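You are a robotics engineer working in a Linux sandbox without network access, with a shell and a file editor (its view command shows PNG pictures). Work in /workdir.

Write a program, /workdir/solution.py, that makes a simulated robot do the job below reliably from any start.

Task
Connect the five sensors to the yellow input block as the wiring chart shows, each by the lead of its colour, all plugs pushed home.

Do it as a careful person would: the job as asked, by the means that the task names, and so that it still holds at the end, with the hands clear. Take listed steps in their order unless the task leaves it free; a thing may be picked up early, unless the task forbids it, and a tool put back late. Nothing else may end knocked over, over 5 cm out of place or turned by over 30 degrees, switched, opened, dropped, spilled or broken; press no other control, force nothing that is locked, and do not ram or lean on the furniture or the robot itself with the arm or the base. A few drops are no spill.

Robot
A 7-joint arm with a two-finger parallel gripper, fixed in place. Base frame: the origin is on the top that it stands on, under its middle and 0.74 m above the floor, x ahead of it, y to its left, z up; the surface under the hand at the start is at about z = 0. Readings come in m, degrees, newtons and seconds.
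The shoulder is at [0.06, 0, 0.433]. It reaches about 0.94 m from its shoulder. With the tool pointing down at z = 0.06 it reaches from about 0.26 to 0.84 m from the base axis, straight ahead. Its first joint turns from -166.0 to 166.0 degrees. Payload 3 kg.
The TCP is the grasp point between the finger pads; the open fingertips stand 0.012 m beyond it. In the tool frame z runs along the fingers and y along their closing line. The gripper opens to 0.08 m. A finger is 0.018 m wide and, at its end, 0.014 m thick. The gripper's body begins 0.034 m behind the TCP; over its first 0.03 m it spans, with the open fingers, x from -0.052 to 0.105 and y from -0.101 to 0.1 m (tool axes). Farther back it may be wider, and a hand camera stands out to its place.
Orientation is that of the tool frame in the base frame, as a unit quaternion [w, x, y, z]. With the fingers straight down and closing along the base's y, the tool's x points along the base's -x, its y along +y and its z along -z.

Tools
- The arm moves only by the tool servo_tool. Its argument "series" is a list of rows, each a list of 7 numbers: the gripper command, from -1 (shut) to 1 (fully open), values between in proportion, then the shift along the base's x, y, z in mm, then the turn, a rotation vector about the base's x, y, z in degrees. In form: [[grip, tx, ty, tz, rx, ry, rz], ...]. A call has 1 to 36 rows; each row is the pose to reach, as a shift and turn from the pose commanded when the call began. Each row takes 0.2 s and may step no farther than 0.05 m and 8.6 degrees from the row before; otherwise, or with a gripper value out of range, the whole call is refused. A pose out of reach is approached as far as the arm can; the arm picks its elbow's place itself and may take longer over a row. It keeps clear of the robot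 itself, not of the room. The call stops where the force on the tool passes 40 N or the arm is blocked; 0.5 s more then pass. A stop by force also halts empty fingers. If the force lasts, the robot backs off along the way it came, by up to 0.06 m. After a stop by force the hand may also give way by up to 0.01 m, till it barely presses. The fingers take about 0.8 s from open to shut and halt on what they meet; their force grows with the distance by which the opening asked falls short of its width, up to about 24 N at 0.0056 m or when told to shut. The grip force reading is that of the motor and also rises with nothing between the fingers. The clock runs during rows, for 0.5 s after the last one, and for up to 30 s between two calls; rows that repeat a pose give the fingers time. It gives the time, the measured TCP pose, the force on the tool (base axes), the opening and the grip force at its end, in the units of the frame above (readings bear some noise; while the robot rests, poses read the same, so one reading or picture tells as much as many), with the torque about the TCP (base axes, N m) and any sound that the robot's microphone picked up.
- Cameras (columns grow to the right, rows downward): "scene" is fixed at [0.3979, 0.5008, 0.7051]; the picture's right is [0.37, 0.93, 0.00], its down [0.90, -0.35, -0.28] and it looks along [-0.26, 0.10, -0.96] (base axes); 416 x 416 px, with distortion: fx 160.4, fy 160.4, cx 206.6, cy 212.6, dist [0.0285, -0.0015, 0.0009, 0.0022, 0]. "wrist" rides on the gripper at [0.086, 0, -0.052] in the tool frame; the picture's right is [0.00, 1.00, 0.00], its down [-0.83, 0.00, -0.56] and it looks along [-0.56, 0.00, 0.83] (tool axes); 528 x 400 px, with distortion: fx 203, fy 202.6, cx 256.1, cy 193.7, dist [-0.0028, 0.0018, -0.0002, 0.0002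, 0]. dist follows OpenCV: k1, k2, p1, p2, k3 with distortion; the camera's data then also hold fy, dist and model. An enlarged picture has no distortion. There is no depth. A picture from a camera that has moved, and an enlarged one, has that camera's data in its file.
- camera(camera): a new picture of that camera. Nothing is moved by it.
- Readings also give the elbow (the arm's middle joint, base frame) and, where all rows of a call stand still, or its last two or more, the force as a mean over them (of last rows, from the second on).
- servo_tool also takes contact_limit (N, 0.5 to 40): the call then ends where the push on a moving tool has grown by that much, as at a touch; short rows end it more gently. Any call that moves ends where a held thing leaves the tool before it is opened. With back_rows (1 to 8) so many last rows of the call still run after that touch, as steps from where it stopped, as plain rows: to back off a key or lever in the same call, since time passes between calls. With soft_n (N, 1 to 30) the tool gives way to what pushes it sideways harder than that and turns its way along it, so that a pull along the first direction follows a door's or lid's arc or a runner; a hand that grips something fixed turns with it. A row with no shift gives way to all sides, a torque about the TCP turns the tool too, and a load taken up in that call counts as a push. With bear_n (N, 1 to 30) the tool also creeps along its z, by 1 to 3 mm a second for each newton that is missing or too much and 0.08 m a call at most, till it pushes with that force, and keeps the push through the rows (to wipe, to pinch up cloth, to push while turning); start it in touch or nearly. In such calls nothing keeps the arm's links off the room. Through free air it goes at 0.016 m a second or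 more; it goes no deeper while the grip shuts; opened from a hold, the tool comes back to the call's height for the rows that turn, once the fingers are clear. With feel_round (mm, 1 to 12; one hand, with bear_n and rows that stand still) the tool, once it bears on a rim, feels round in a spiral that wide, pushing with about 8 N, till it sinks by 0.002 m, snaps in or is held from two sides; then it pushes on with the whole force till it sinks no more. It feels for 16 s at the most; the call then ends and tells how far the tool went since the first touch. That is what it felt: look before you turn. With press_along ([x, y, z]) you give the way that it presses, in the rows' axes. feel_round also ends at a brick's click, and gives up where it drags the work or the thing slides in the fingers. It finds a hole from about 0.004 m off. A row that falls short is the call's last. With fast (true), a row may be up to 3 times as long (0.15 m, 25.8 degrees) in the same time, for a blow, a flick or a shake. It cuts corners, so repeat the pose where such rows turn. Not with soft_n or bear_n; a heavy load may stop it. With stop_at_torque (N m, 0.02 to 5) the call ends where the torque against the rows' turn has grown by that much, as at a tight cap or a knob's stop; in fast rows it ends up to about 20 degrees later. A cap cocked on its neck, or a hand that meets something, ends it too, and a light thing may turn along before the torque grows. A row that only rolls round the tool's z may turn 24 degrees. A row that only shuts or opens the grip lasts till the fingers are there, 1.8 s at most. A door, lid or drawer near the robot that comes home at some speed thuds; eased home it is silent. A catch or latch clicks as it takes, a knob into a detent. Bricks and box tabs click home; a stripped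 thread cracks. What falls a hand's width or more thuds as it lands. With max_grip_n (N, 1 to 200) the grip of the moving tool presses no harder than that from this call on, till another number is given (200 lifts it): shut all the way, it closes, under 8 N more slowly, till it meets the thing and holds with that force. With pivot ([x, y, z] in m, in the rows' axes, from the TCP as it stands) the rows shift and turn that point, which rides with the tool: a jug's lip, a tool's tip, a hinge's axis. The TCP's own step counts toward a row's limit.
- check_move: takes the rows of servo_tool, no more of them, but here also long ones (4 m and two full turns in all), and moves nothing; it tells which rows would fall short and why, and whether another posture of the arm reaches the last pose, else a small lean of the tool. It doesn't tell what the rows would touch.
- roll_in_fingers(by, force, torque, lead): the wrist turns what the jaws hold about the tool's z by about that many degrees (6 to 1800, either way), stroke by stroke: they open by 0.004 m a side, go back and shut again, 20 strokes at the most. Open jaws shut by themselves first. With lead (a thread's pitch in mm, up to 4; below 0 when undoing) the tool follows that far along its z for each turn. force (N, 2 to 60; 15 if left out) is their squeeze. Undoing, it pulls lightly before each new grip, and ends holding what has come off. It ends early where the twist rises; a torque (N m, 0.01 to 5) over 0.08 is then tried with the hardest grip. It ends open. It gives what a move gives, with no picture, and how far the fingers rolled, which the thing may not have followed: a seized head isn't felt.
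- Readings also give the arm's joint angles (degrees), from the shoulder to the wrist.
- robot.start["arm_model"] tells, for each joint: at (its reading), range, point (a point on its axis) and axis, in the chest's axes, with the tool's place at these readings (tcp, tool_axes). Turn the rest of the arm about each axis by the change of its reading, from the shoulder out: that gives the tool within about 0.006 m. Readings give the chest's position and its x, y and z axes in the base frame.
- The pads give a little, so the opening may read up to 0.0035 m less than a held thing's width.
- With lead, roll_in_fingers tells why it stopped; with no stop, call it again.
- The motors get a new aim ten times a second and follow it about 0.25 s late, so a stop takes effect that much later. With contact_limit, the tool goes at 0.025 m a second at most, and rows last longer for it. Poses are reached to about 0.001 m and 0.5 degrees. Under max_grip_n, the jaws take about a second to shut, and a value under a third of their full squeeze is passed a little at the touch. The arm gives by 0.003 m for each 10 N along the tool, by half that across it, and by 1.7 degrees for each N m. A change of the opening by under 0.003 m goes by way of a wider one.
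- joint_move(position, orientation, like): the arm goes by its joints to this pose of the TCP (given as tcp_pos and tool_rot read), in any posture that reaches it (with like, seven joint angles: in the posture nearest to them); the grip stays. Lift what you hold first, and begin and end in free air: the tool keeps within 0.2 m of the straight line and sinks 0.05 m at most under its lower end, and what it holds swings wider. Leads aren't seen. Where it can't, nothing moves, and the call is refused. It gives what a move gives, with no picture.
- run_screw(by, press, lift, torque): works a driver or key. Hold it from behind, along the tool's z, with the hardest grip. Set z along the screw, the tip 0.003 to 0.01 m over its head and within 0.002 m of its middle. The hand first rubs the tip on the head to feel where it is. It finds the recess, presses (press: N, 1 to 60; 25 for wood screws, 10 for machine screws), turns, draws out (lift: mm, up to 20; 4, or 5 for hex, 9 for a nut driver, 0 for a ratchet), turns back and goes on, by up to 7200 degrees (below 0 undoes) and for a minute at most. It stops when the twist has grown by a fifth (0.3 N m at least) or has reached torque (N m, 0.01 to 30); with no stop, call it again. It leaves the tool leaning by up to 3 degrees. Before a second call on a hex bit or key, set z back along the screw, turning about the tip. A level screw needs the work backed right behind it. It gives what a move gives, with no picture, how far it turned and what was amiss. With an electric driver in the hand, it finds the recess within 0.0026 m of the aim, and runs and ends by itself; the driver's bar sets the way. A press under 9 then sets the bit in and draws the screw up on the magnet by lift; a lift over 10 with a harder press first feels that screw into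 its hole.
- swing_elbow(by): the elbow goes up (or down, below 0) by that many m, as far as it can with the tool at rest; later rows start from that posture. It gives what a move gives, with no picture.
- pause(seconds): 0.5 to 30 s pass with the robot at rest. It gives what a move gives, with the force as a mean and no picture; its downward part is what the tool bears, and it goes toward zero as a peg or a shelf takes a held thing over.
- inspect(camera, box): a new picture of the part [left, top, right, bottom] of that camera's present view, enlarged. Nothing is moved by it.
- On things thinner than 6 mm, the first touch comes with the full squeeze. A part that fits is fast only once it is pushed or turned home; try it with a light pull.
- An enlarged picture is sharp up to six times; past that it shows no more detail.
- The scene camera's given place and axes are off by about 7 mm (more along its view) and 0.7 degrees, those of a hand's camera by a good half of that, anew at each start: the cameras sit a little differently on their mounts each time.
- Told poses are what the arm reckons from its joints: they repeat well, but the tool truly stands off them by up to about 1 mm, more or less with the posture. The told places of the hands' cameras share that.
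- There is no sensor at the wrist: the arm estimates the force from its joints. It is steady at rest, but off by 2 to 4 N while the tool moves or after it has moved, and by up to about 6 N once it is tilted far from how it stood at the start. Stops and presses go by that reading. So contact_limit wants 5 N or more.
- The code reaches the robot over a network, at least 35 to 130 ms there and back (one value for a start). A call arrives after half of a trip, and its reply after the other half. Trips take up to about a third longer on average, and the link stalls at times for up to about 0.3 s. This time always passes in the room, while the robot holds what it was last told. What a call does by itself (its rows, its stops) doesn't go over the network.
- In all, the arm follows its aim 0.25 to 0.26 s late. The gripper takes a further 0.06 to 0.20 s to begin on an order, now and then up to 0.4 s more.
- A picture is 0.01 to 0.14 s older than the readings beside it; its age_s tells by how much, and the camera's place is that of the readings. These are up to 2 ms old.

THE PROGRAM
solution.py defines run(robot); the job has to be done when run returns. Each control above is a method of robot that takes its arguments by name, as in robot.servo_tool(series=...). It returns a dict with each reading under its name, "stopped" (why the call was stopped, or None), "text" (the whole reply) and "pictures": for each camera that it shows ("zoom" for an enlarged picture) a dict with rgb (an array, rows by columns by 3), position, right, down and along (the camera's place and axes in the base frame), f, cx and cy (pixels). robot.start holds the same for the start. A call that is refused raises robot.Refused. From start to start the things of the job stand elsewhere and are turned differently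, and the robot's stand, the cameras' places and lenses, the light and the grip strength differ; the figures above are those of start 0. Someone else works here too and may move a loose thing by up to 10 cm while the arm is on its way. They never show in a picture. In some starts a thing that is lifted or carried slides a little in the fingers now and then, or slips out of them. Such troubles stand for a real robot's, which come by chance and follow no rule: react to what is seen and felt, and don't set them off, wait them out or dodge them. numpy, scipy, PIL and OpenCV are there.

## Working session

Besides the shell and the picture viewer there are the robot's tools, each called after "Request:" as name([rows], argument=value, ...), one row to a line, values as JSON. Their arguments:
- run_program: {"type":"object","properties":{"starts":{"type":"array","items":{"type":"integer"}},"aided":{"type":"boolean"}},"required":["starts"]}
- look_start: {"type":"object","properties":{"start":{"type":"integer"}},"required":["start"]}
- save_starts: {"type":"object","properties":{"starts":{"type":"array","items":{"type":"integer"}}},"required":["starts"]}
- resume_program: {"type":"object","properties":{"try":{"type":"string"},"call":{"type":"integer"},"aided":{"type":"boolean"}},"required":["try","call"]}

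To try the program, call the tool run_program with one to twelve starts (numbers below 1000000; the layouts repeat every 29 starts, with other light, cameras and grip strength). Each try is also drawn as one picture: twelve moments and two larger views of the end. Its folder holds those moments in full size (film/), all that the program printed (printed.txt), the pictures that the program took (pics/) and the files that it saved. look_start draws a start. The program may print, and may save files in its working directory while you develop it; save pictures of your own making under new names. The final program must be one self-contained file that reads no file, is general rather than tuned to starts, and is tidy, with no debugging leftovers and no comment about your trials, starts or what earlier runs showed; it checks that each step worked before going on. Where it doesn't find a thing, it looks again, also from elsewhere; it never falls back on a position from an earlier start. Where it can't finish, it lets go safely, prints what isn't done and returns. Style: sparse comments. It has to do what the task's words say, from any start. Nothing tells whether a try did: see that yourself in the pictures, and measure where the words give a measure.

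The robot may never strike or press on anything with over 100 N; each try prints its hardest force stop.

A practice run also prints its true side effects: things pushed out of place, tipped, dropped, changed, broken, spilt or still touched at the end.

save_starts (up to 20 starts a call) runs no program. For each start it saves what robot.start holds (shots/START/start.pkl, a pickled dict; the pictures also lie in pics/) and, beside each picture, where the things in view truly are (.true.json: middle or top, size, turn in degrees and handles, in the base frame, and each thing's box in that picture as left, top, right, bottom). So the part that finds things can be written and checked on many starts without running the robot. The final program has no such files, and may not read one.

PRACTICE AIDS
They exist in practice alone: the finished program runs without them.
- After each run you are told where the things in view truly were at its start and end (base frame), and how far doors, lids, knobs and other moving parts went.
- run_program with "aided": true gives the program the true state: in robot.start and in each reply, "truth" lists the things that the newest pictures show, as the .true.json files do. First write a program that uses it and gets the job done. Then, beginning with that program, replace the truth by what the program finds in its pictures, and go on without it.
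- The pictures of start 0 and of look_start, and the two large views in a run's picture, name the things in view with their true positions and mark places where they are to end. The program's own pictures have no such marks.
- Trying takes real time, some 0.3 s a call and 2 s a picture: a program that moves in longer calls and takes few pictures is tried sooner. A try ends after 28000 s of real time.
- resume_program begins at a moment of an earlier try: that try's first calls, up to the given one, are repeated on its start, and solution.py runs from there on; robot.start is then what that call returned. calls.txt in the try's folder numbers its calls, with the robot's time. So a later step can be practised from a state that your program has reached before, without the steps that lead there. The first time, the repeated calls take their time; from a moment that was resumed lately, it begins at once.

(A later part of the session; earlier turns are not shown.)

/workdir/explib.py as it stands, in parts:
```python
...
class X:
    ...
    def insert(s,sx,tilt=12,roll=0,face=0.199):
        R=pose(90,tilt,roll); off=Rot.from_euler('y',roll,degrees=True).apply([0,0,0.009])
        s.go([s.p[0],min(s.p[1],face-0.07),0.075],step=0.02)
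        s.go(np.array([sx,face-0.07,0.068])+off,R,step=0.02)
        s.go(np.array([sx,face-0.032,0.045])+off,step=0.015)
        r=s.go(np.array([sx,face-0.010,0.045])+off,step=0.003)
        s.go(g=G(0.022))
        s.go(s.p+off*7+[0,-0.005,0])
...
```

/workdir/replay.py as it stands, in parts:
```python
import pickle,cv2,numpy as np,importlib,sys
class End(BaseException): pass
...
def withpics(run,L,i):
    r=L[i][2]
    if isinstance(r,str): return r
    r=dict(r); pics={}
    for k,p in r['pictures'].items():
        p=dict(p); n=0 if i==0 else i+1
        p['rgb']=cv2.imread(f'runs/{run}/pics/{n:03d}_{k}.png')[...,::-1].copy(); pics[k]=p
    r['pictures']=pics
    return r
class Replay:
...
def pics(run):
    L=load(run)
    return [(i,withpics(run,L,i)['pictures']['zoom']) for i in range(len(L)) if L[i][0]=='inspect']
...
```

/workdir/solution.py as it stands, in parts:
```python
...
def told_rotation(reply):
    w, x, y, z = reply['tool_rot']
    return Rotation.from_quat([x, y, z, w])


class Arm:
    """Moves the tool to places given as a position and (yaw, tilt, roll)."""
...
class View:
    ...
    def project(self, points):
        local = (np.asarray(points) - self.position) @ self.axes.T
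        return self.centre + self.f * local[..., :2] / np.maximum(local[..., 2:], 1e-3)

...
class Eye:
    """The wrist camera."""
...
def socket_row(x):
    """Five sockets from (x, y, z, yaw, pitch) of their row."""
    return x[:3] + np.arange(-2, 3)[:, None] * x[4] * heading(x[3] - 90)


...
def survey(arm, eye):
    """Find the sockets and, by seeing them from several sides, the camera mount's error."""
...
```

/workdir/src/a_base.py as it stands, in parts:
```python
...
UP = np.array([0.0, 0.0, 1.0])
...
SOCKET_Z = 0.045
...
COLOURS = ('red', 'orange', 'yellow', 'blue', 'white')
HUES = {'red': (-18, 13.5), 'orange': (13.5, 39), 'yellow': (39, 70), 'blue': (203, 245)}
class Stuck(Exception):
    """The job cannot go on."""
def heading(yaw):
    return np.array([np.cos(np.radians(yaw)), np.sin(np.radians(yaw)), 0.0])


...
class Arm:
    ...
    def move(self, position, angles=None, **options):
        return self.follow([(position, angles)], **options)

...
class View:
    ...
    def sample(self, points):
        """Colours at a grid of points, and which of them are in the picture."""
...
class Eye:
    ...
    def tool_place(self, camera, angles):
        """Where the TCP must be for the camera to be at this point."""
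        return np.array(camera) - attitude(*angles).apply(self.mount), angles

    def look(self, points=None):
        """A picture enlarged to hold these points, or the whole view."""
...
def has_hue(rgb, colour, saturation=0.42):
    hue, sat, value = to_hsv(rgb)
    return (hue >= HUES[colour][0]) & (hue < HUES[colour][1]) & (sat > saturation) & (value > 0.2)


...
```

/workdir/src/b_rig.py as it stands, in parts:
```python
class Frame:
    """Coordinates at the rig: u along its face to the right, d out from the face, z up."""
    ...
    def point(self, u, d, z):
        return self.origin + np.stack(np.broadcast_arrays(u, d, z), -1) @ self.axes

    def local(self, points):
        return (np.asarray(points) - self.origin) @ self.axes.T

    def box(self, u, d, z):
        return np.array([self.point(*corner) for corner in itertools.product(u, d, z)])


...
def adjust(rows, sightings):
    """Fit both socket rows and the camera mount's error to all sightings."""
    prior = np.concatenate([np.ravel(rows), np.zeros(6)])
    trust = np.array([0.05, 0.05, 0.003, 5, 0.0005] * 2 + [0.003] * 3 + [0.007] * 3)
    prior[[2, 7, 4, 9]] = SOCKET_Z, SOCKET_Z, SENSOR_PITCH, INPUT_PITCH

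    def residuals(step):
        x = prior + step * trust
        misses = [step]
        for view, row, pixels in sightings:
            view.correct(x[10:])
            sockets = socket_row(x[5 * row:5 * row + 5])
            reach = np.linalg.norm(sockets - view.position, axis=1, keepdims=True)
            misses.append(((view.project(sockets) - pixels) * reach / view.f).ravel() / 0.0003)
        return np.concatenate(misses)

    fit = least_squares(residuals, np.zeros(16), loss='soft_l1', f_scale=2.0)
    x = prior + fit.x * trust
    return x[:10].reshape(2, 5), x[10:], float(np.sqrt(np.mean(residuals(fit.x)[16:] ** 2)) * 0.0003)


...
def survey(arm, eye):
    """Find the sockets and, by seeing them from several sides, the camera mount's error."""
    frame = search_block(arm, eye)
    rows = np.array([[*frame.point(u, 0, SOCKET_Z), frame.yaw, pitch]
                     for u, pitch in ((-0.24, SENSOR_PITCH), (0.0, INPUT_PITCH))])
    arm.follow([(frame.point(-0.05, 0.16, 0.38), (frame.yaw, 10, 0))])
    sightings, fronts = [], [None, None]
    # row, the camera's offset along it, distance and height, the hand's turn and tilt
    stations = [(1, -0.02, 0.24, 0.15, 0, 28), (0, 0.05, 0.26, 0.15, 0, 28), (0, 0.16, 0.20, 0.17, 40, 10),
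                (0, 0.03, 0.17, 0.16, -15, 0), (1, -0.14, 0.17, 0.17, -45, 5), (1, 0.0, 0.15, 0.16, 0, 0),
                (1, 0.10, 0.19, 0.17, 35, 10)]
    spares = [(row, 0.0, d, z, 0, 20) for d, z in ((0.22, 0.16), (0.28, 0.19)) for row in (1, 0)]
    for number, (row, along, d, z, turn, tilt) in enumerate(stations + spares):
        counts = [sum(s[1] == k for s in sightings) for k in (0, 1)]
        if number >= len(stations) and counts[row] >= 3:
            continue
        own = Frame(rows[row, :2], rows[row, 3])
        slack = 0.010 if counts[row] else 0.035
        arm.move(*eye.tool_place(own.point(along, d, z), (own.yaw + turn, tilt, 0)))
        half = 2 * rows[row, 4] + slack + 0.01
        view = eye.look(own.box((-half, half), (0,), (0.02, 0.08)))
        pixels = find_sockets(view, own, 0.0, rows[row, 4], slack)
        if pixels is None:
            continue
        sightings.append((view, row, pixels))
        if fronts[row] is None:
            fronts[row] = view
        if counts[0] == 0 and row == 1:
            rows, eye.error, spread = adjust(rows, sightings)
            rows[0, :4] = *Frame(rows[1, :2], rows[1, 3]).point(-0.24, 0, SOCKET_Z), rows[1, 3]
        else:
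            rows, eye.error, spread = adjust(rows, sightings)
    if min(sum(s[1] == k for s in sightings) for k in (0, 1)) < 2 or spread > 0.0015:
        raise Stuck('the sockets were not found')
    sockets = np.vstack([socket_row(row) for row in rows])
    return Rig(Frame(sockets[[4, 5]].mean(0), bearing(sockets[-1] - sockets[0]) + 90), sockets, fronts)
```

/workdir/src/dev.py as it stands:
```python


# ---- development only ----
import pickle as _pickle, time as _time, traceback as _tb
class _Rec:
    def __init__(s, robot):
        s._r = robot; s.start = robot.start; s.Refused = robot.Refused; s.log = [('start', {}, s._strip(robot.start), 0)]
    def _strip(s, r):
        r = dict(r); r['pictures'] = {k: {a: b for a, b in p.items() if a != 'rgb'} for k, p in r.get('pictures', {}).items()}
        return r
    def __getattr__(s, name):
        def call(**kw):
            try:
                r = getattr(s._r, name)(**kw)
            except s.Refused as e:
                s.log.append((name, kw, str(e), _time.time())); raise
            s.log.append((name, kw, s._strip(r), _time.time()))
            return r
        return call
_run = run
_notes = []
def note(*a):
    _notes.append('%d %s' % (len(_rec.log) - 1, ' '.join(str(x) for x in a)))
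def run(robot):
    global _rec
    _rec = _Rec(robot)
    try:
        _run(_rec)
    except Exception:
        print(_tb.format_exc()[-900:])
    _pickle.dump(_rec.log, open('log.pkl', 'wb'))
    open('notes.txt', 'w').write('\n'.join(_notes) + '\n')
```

View /workdir/tmp/a.png

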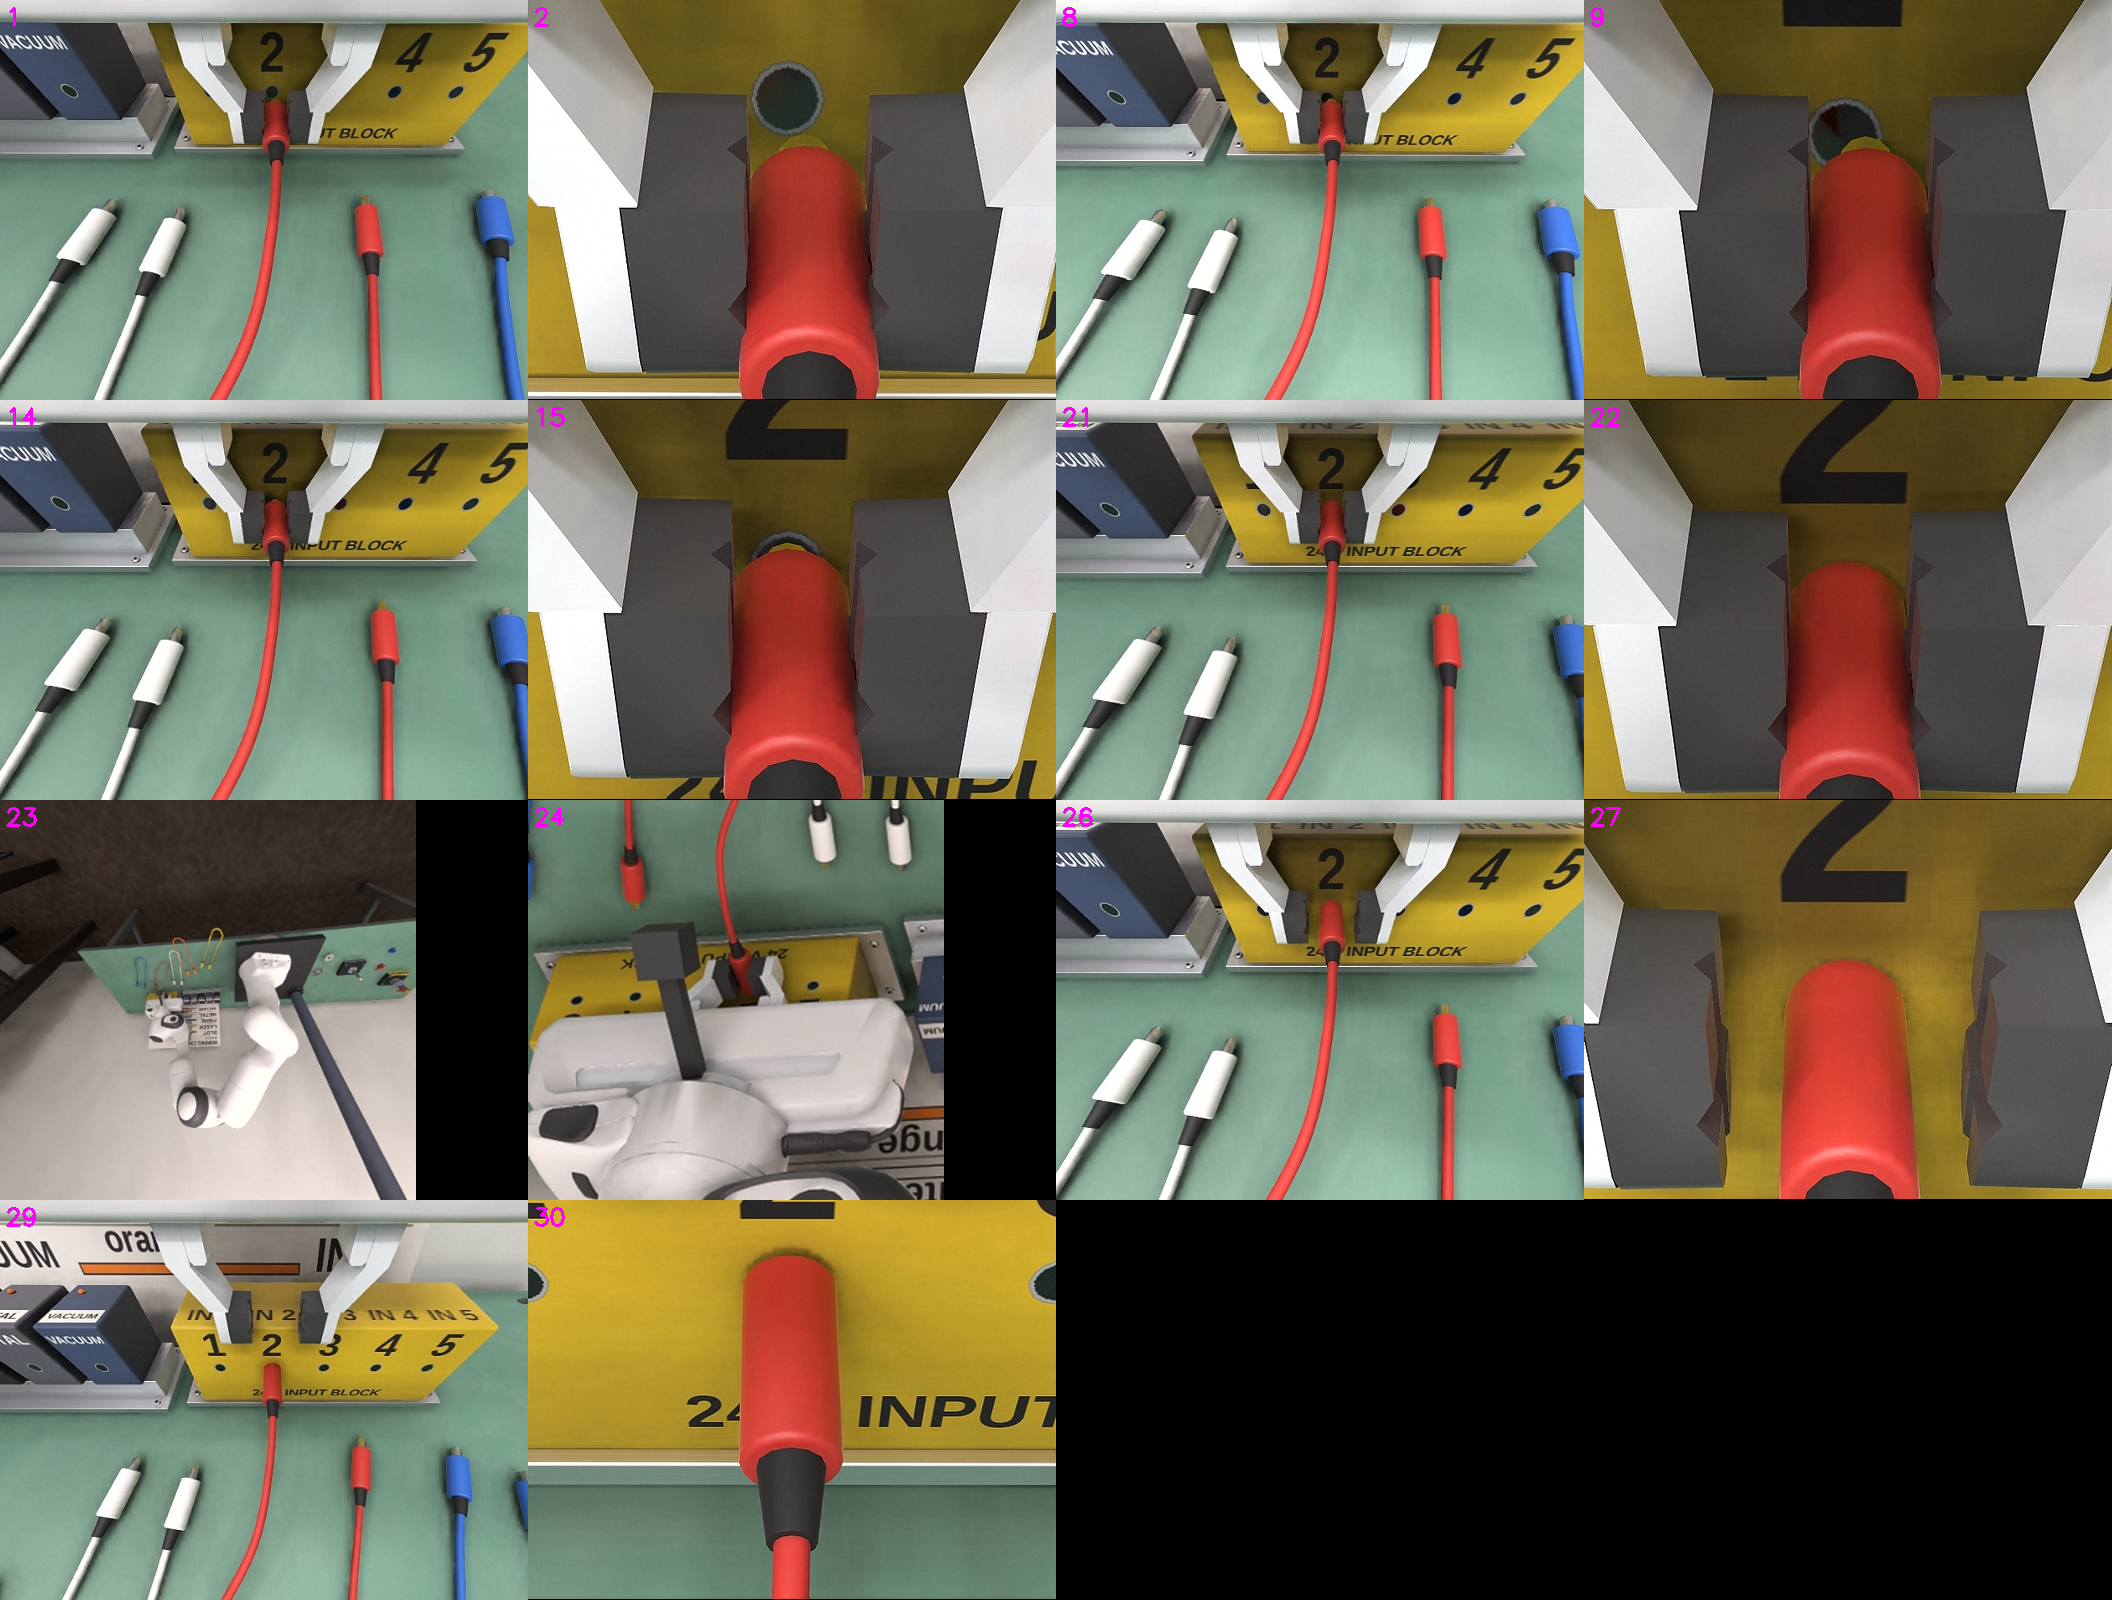

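```bash
cd /workdir && ls runs/013_start5/pics | grep png | tr '\n' ' '; grep -n inspect runs/013_start5/calls.txt | tr '\n' ' '; ls runs/013_start5; tail -4 runs/013_start5/calls.txt
```

```text
000_scene.png 000_wrist.png 003_zoom.png 007_zoom.png 009_zoom.png 011_zoom.png 014_zoom.png 016_zoom.png 018_zoom.png 021_zoom.png 023_zoom.png 025_zoom.png 026_zoom.png 3:3 2.5 s inspect 6:6 6.6 s inspect 8:8 8.2 s inspect 10:10 10.2 s inspect 12:12 12.3 s inspect 14:14 13.8 s inspect 16:16 15.8 s inspect 18:18 17.5 s inspect 20:20 19.6 s inspect 22:22 21.6 s inspect 23:23 21.7 s inspect calls.txt
film
film.png
log.pkl
notes.txt
pics
printed.txt
solution.py
22 21.6 s inspect
23 21.7 s inspect
24 21.8 s check_move
25 21.8 s check_move
```

```bash
cd /workdir && python3 - <<'E'
s=open('replay.py').read()
s=s.replace("""        p=dict(p); n=0 if i==0 else i+1
        p['rgb']=cv2.imread(f'runs/{run}/pics/{n:03d}_{k}.png')[...,::-1].copy(); pics[k]=p""","""        p=dict(p)
        files=sorted(glob.glob(f'runs/{run}/pics/*_{k}.png'),key=lambda f:int(f.split('/')[-1].split('_')[0]))
        n=sum(1 for e in L[i:] if not isinstance(e[2],str) and k in e[2]['pictures'])
        p['rgb']=cv2.imread(files[-n] if k=='zoom' else files[0])[...,::-1].copy(); pics[k]=p""").replace("import pickle,","import glob,pickle,")
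open('replay.py','w').write(s)
E
python3 replay.py 013_start21; cat > tmp/cal.py <<'E'
import sys; sys.path.insert(0,'.')
import solution as S, numpy as np
from replay import *
for run in sys.argv[1:]:
    R=Replay(run); arm=S.Arm(R); eye=S.Eye(arm)
    old=S.adjust; keep={}
    def adj(rows,s):
        keep['s']=s; keep['o']=old(rows,s); return keep['o']
    S.adjust=adj
    rig=S.survey(arm,eye); S.adjust=old
    rows,err,sp=keep['o']; print(run,np.round(rows*[1000,1000,1000,1,1000],2),sp)
    for v,row,px in keep['s']:
        so=S.socket_row(rows[row]); d=np.linalg.norm(so-v.position,axis=1,keepdims=True)
        print(row,round(v.f),np.round(((v.project(so)-px)*d/v.f*1000).T,2).tolist())
    L=R.L
    for i in range(len(L)):
        if L[i][0]=='inspect':
            p=L[i][2]['pictures']['zoom']; r=L[i-1][2] if 'tcp_pos' in L[i-1][2] else r
            Rt=S.told_rotation(r)
            print(np.round((p['position']-np.array(r['tcp_pos'])-Rt.apply([0.0865,0,-0.0517]))*1000,1),round(L[i][3]-L[i-1][3],2),end=' ')
    print()
E
python3 tmp/cal.py 013_start5 013_start21
```

```text
013_start5 [[334.4  200.53  42.4   90.04  45.34]
 [575.26 199.83  42.68  90.02  35.11]] 0.00019205451638993248
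1 561 [[0.27, -0.03, -0.09, 0.09, 0.18], [0.05, 0.06, 0.05, 0.08, 0.06]]
0 512 [[-0.06, -0.12, -0.13, -0.2, -0.19], [-0.29, -0.17, -0.07, 0.07, 0.1]]
0 715 [[0.4, 0.19, 0.16, 0.01, -0.06], [0.1, 0.04, -0.06, -0.1, -0.15]]
0 348 [[-0.23, 0.01, 0.46, 0.05, 0.25], [0.28, 0.24, 0.19, -0.03, -0.08]]
1 748 [[-0.18, -0.03, -0.12, -0.02, 0.08], [0.18, 0.14, 0.04, -0.11, -0.28]]
1 436 [[0.63, 0.04, 0.03, 0.11, -0.14], [-0.15, -0.2, -0.29, -0.28, -0.29]]
1 695 [[-0.33, -0.19, -0.19, -0.27, -0.09], [-0.09, 0.35, 0.11, 0.16, 0.24]]
[-0.1 -0.6 -0.6] 1.06 [-0.3 -1.1 -0.2] 1.31 [ 0.2 -1.1 -0.1] 0.94 [-0.  -0.9  0.2] 1.01 [-0.  -0.8  0.1] 1.02 [ 0.3 -1.   0.1] 0.91 [-0.1 -0.2 -0.1] 0.84 [ 0.1 -1.2 -0. ] 1.21 [-0.2 -1.1  0.2] 0.8 [ 0.1 -0.5 -0.2] 0.83 [ 0.1 -0.5 -0.2] 0.54 
013_start21 [[168.28 379.02  44.93 134.66  45.23]
 [338.15 548.26  44.55 134.65  35.14]] 0.00014758321380920782
1 557 [[-0.14, -0.02, -0.02, -0.02, 0.08], [-0.13, 0.01, 0.02, 0.02, 0.09]]
0 512 [[-0.01, 0.03, 0.12, 0.11, 0.09], [-0.12, -0.05, -0.02, 0.1, 0.11]]
0 715 [[0.09, 0.07, 0.13, 0.06, 0.0], [-0.02, -0.08, -0.14, -0.2, -0.27]]
0 351 [[-0.23, -0.03, 0.39, -0.07, -0.22], [0.08, 0.18, 0.11, 0.15, 0.27]]
1 748 [[-0.09, 0.03, -0.04, 0.03, -0.04], [-0.15, -0.09, -0.05, -0.0, 0.13]]
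1 439 [[0.6, -0.06, 0.03, -0.04, -0.0], [-0.0, -0.18, -0.17, -0.18, -0.18]]
1 690 [[-0.33, -0.17, -0.09, -0.08, 0.06], [0.14, 0.15, 0.11, 0.14, 0.15]]
[ 0.9  0.4 -0.7] 1.58 [ 0.4 -0.  -0.1] 1.28 [0.9 0.3 0.6] 0.97 [0.9 0.3 0.1] 1.27 [1.1 0.1 0. ] 0.91 [ 0.5 -0.2 -0.1] 0.95 [ 0.2  0.5 -0.1] 1.14 [ 1.3 -0.5 -0.5] 0.8 [0.9 0.  0.8] 0.87 [0.4 0.4 0.3] 1.23 [0.4 0.4 0.4] 0.57 
```

View /workdir/tmp/a.png

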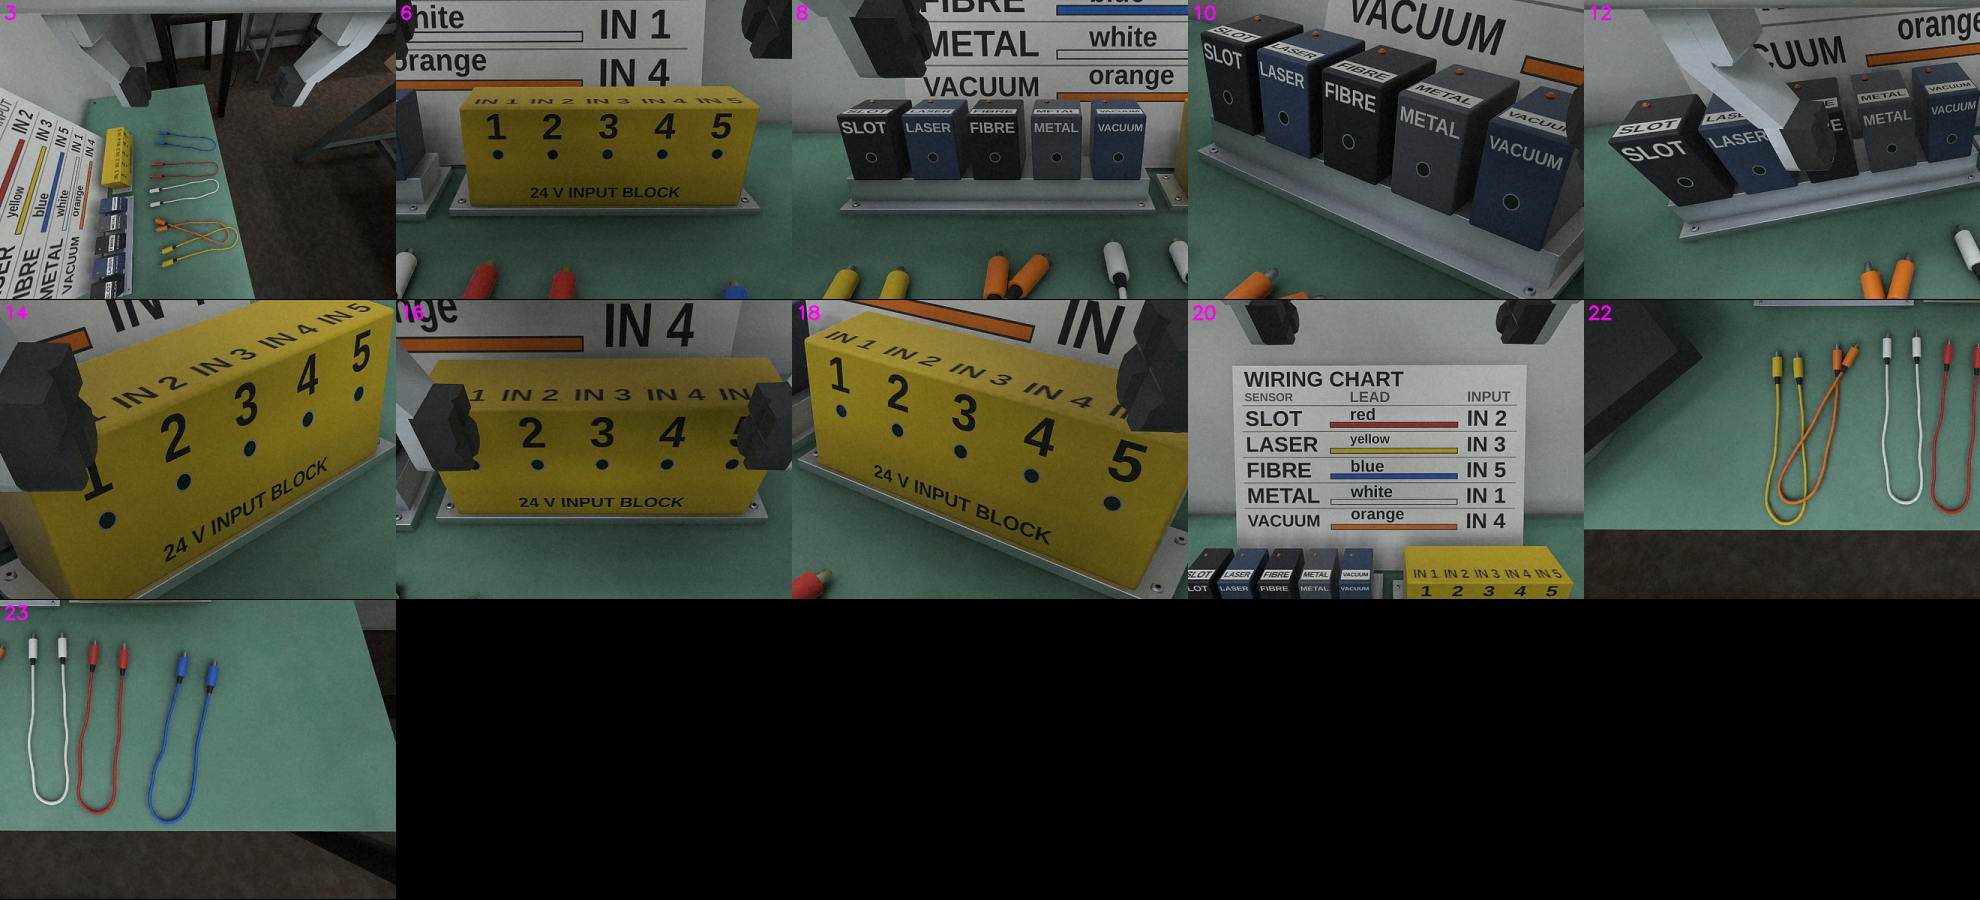

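```bash
cd /workdir && cat > src/c_chart.py <<'E'
def lettering(ink, cell, heights, last_only=False):
    """The part of an ink image that its letters fill, at a fixed size; None if there are none."""
    ink = cv2.GaussianBlur(ink.astype(np.float32), (0, 0), 0.8)
    ground, full = np.percentile(ink, (30, 98))
    ink = (ink - ground) / max(full - ground, 0.03)
    stats = cv2.connectedComponentsWithStats((ink > 0.5).astype(np.uint8))[2][1:]
    letters = [(x, y, x + w, y + h) for x, y, w, h, _ in stats
               if heights[0] < h * cell < heights[1] and min(x, y) > 0 and x + w < ink.shape[1] and y + h < ink.shape[0]]
    if not letters:
        return None
    letters = np.array(sorted(letters)[-1:] if last_only else letters)
    (left, top), (right, bottom) = letters[:, :2].min(0), letters[:, 2:].max(0)
    shape = cv2.resize(np.clip(ink[top:bottom, left:right], 0, 1), (20 if last_only else 80, 20), interpolation=cv2.INTER_AREA)
    shape = cv2.GaussianBlur(shape, (0, 0), 1.2)
    shape -= shape.mean()
    return shape / (np.linalg.norm(shape) + 1e-9)


def read_labels(rig):
    """The names on the sensors and the numbers on the block, socket by socket."""
    cell, labels = 0.00025, []
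    for number, socket in enumerate(rig.sockets):
        is_input = number >= 5
        half, low = (0.014, 0.005) if is_input else (0.0185, 0.009)
        along, up = np.meshgrid(np.arange(-half, half, cell), np.arange(0.028, low, -cell))
        grey = rig.fronts[is_input].sample(socket + along[..., None] * rig.frame.axes[0] + up[..., None] * UP)[0][..., :2].mean(-1)
        labels.append(lettering(-grey, cell, (0.009, 0.022), True) if is_input else lettering(grey, cell, (0.003, 0.011)))
    return labels[:5], labels[5:]


def pair_up(printed, labels):
    """For each printed word, the label that reads the same; None if that is in doubt."""
    if any(shape is None for shape in printed + labels):
        return None
    likeness = np.array([[(a * b).sum() for b in labels] for a in printed])
    order = linear_sum_assignment(-likeness)[1]
    own = likeness[range(5), order]
    swapped = likeness[:, order] + likeness[:, order].T - own[:, None] - own[None, :]
    return order if own.min() > 0.4 and swapped[~np.eye(5, dtype=bool)].max() < -0.15 else None


def chart_rows(rgb, cell):
    """For each colour, the middle of its bar in the flattened chart; and half a bar as a vector."""
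    bars, halves = {}, []
    for colour in HUES:
        contours = cv2.findContours(has_hue(rgb, colour).astype(np.uint8), cv2.RETR_EXTERNAL, cv2.CHAIN_APPROX_NONE)[0]
        for middle, size, angle in map(cv2.minAreaRect, contours):
            if 0.12 < max(size) * cell < 0.26 and 0.003 < min(size) * cell < 0.014:
                direction = heading(angle if size[0] > size[1] else angle + 90)[:2]
                bars[colour] = np.array(middle)
                halves.append(direction * np.sign(direction[0]) * max(size) / 2)
    if len(bars) != 4 or len(halves) != 4:
        return None
    half = np.median(halves, axis=0)
    known = np.array(sorted(bars.values(), key=lambda middle: middle[1]))
    gaps = np.diff(known, axis=0)
    wide = gaps[:, 1].argmax()
    if gaps[wide, 1] > 1.5 * gaps[:, 1].min():
        bars['white'] = known[wide] + gaps[wide] / 2
        return bars, half

    def outlined(middle):
        along, across = np.meshgrid(np.linspace(-0.95, 0.95, 80), np.arange(-0.008, 0.008, cell) / cell)
        strip = ndimage.map_coordinates(rgb.mean(-1), [middle[1] + along * half[1] + across, middle[0] + along * half[0]])
        return np.diff(np.median(strip, axis=1)).std()

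    bars['white'] = max((known[0] - gaps[0], known[-1] + gaps[-1]), key=outlined)
    return bars, half


def read_chart(view, rig, labels):
    """For each colour, its (sensor, input) sockets, and the paper's colour; None if it cannot be read."""
    cell = 0.0005
    u, z = np.meshgrid(np.arange(-0.36, 0.36, cell), np.arange(0.31, 0.03, -cell))
    rgb, seen = view.sample(rig.frame.point(u, -0.09 - 0.2 * z, z))
    rgb[~seen] = 0
    rows = chart_rows(rgb, cell)
    if rows is None:
        return None
    bars, half = rows
    right, scale = half / np.linalg.norm(half), np.linalg.norm(half)
    up = np.array([right[1], -right[0]])

    def strip(middle, start, end):
        along, across = np.meshgrid(np.arange(start * scale, end * scale), np.arange(0.27 * scale, -0.09 * scale, -1))
        at = (middle + along[..., None] * right + across[..., None] * up).astype(np.float32)
        return cv2.remap(rgb, at[..., 0], at[..., 1], cv2.INTER_LINEAR)

    names = [strip(bars[colour], -2.42, -1.05) for colour in COLOURS]
    numbers = [strip(bars[colour], 1.05, 1.9) for colour in COLOURS]
    sensors = pair_up([lettering(-s.mean(-1), cell, (0.008, 0.026)) for s in names], labels[0])
    inputs = pair_up([lettering(-s.mean(-1), cell, (0.008, 0.026), True) for s in numbers], labels[1])
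    if sensors is None or inputs is None:
        return None
    paper = np.median(np.concatenate(numbers).reshape(-1, 3), axis=0)
    return {colour: (int(a), int(b) + 5) for colour, a, b in zip(COLOURS, sensors, inputs)}, paper


def learn_wiring(arm, eye, rig):
    frame = rig.frame
    for attempt, (u, d, z) in enumerate([(0, 0.20, 0.34), (0.08, 0.17, 0.35), (-0.06, 0.24, 0.36), (0, 0.15, 0.33)]):
        if attempt:
            for row, sockets in enumerate((rig.sockets[:5], rig.sockets[5:])):
                middle = frame.local(sockets[2])[0]
                arm.move(*eye.tool_place(frame.point(middle + 0.03, 0.25 - 0.015 * attempt, 0.14), (frame.yaw, 28, 0)), hold=1)
                rig.fronts[row] = eye.look(frame.box((middle - 0.115, middle + 0.115), (0,), (0.03, 0.08)))
        arm.move(*eye.tool_place(frame.point(u, d, z), (frame.yaw, 35, 0)), hold=1)
        width = 0.34 if attempt else 0.25
        reading = read_chart(eye.look(frame.box((-width, width), (-0.12,), (0.05, 0.28))), rig, read_labels(rig))
        if reading is not None:
            wiring, paper = reading
            eye.gain = (paper.mean() / paper).astype(np.float32)
            return wiring
    raise Stuck('the chart could not be read')


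E
python3 - <<'E'
s=open('src/b_rig.py').read()
s=s.replace("trust = np.array([0.05, 0.05, 0.003, 5, 0.0005] * 2","trust = np.array([0.05, 0.05, 0.0004, 5, 0.00005] * 2")
s=s.replace("(0, 0.03, 0.17, 0.16, -15, 0), (1, -0.14, 0.17, 0.17, -45, 5), (1, 0.0, 0.15, 0.16, 0, 0),","(0, 0.03, 0.14, 0.20, -15, 0), (1, -0.14, 0.17, 0.18, -45, 8), (1, 0.0, 0.13, 0.19, 0, 0),")
s=s.replace("(own.yaw + turn, tilt, 0)))","(own.yaw + turn, tilt, 0)), hold=1)")
s=s.replace("""        if counts[0] == 0 and row == 1:
            rows, eye.error, spread = adjust(rows, sightings)
            rows[0, :4] = *Frame(rows[1, :2], rows[1, 3]).point(-0.24, 0, SOCKET_Z), rows[1, 3]
        else:
            rows, eye.error, spread = adjust(rows, sightings)
""","""        rows, eye.error, spread = adjust(rows, sightings)
        if fronts[0] is None:
            rows[0, :4] = *Frame(rows[1, :2], rows[1, 3]).point(-0.24, 0, SOCKET_Z), rows[1, 3]
""")
open('src/b_rig.py','w').write(s)
E
cat > src/z_collect.py <<'E'
def run(robot):
    arm = Arm(robot); eye = Eye(arm)
    rig = survey(arm, eye)
    f = rig.frame
    print(np.round(f.origin*1000,1), round(f.yaw,2), np.round(f.local(rig.sockets[[0,4,5,9]])*1000,1).tolist(), np.round(eye.error*1000,1))
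    print(learn_wiring(arm, eye, rig), eye.gain)
    arm.move(*eye.tool_place(f.point(0, 0.17, 0.38), (f.yaw, -20, 0)),hold=1)
    eye.look(f.box((-0.36,0.04),(0.0,0.38),(0,)))
    eye.look(f.box((-0.04,0.36),(0.0,0.38),(0,)))
E
cat src/a_base.py src/b_rig.py src/c_chart.py src/z_collect.py src/dev.py > solution.py; cat > tmp/ch.py <<'E'
import sys; sys.path.insert(0,'.')
import solution as S, numpy as np
from replay import *
old=S.pair_up
def pu(a,b):
    if all(x is not None for x in a+b):
        l=np.array([[(x*y).sum() for y in b] for x in a]); o=np.sort(l,1); print('  best',np.round(o[:,-1],2),'second',np.round(o[:,-2],2))
    else: print([x is None for x in a+b])
    return old(a,b)
S.pair_up=pu
for run in sys.argv[1:]:
    R=Replay(run); print(run)
    try: S._run(R)
    except End: pass
E
python3 tmp/ch.py 013_start5 013_start21
```

```text
013_start5
[465.  199.9   0. ] 90.02 [[-220.2, 0.1, 44.5], [-40.2, -0.3, 44.5], [40.2, 0.3, 44.6], [180.2, 0.1, 44.6]] [3.1 0.5 1.5 0.7 5.4 0.1]
  best [0.98 0.97 0.98 0.97 0.98] second [0.31 0.1  0.2  0.15 0.3 ]
  best [0.97 0.98 0.97 0.97 0.98] second [0.55 0.04 0.57 0.38 0.32]
{'red': (0, 6), 'orange': (4, 8), 'yellow': (1, 7), 'blue': (2, 9), 'white': (3, 5)} [0.9634025 1.0019387 1.0374012]
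013_start21
[260.5 470.5   0. ] 134.85 [[-219.8, 0.0, 45.3], [-39.7, 0.4, 45.3], [39.7, -0.4, 44.8], [179.8, 0.0, 44.8]] [ 4.4  0.7  1.6  3.9 -4.9 -2.6]
  best [0.99 0.96 0.97 0.96 0.97] second [0.3  0.08 0.11 0.15 0.32]
  best [0.95 0.97 0.97 0.94 0.97] second [ 0.56 -0.02  0.56  0.39  0.32]
{'red': (0, 6), 'orange': (4, 8), 'yellow': (1, 7), 'blue': (2, 9), 'white': (3, 5)} [1.0010457 0.9884082 1.0107987]
```

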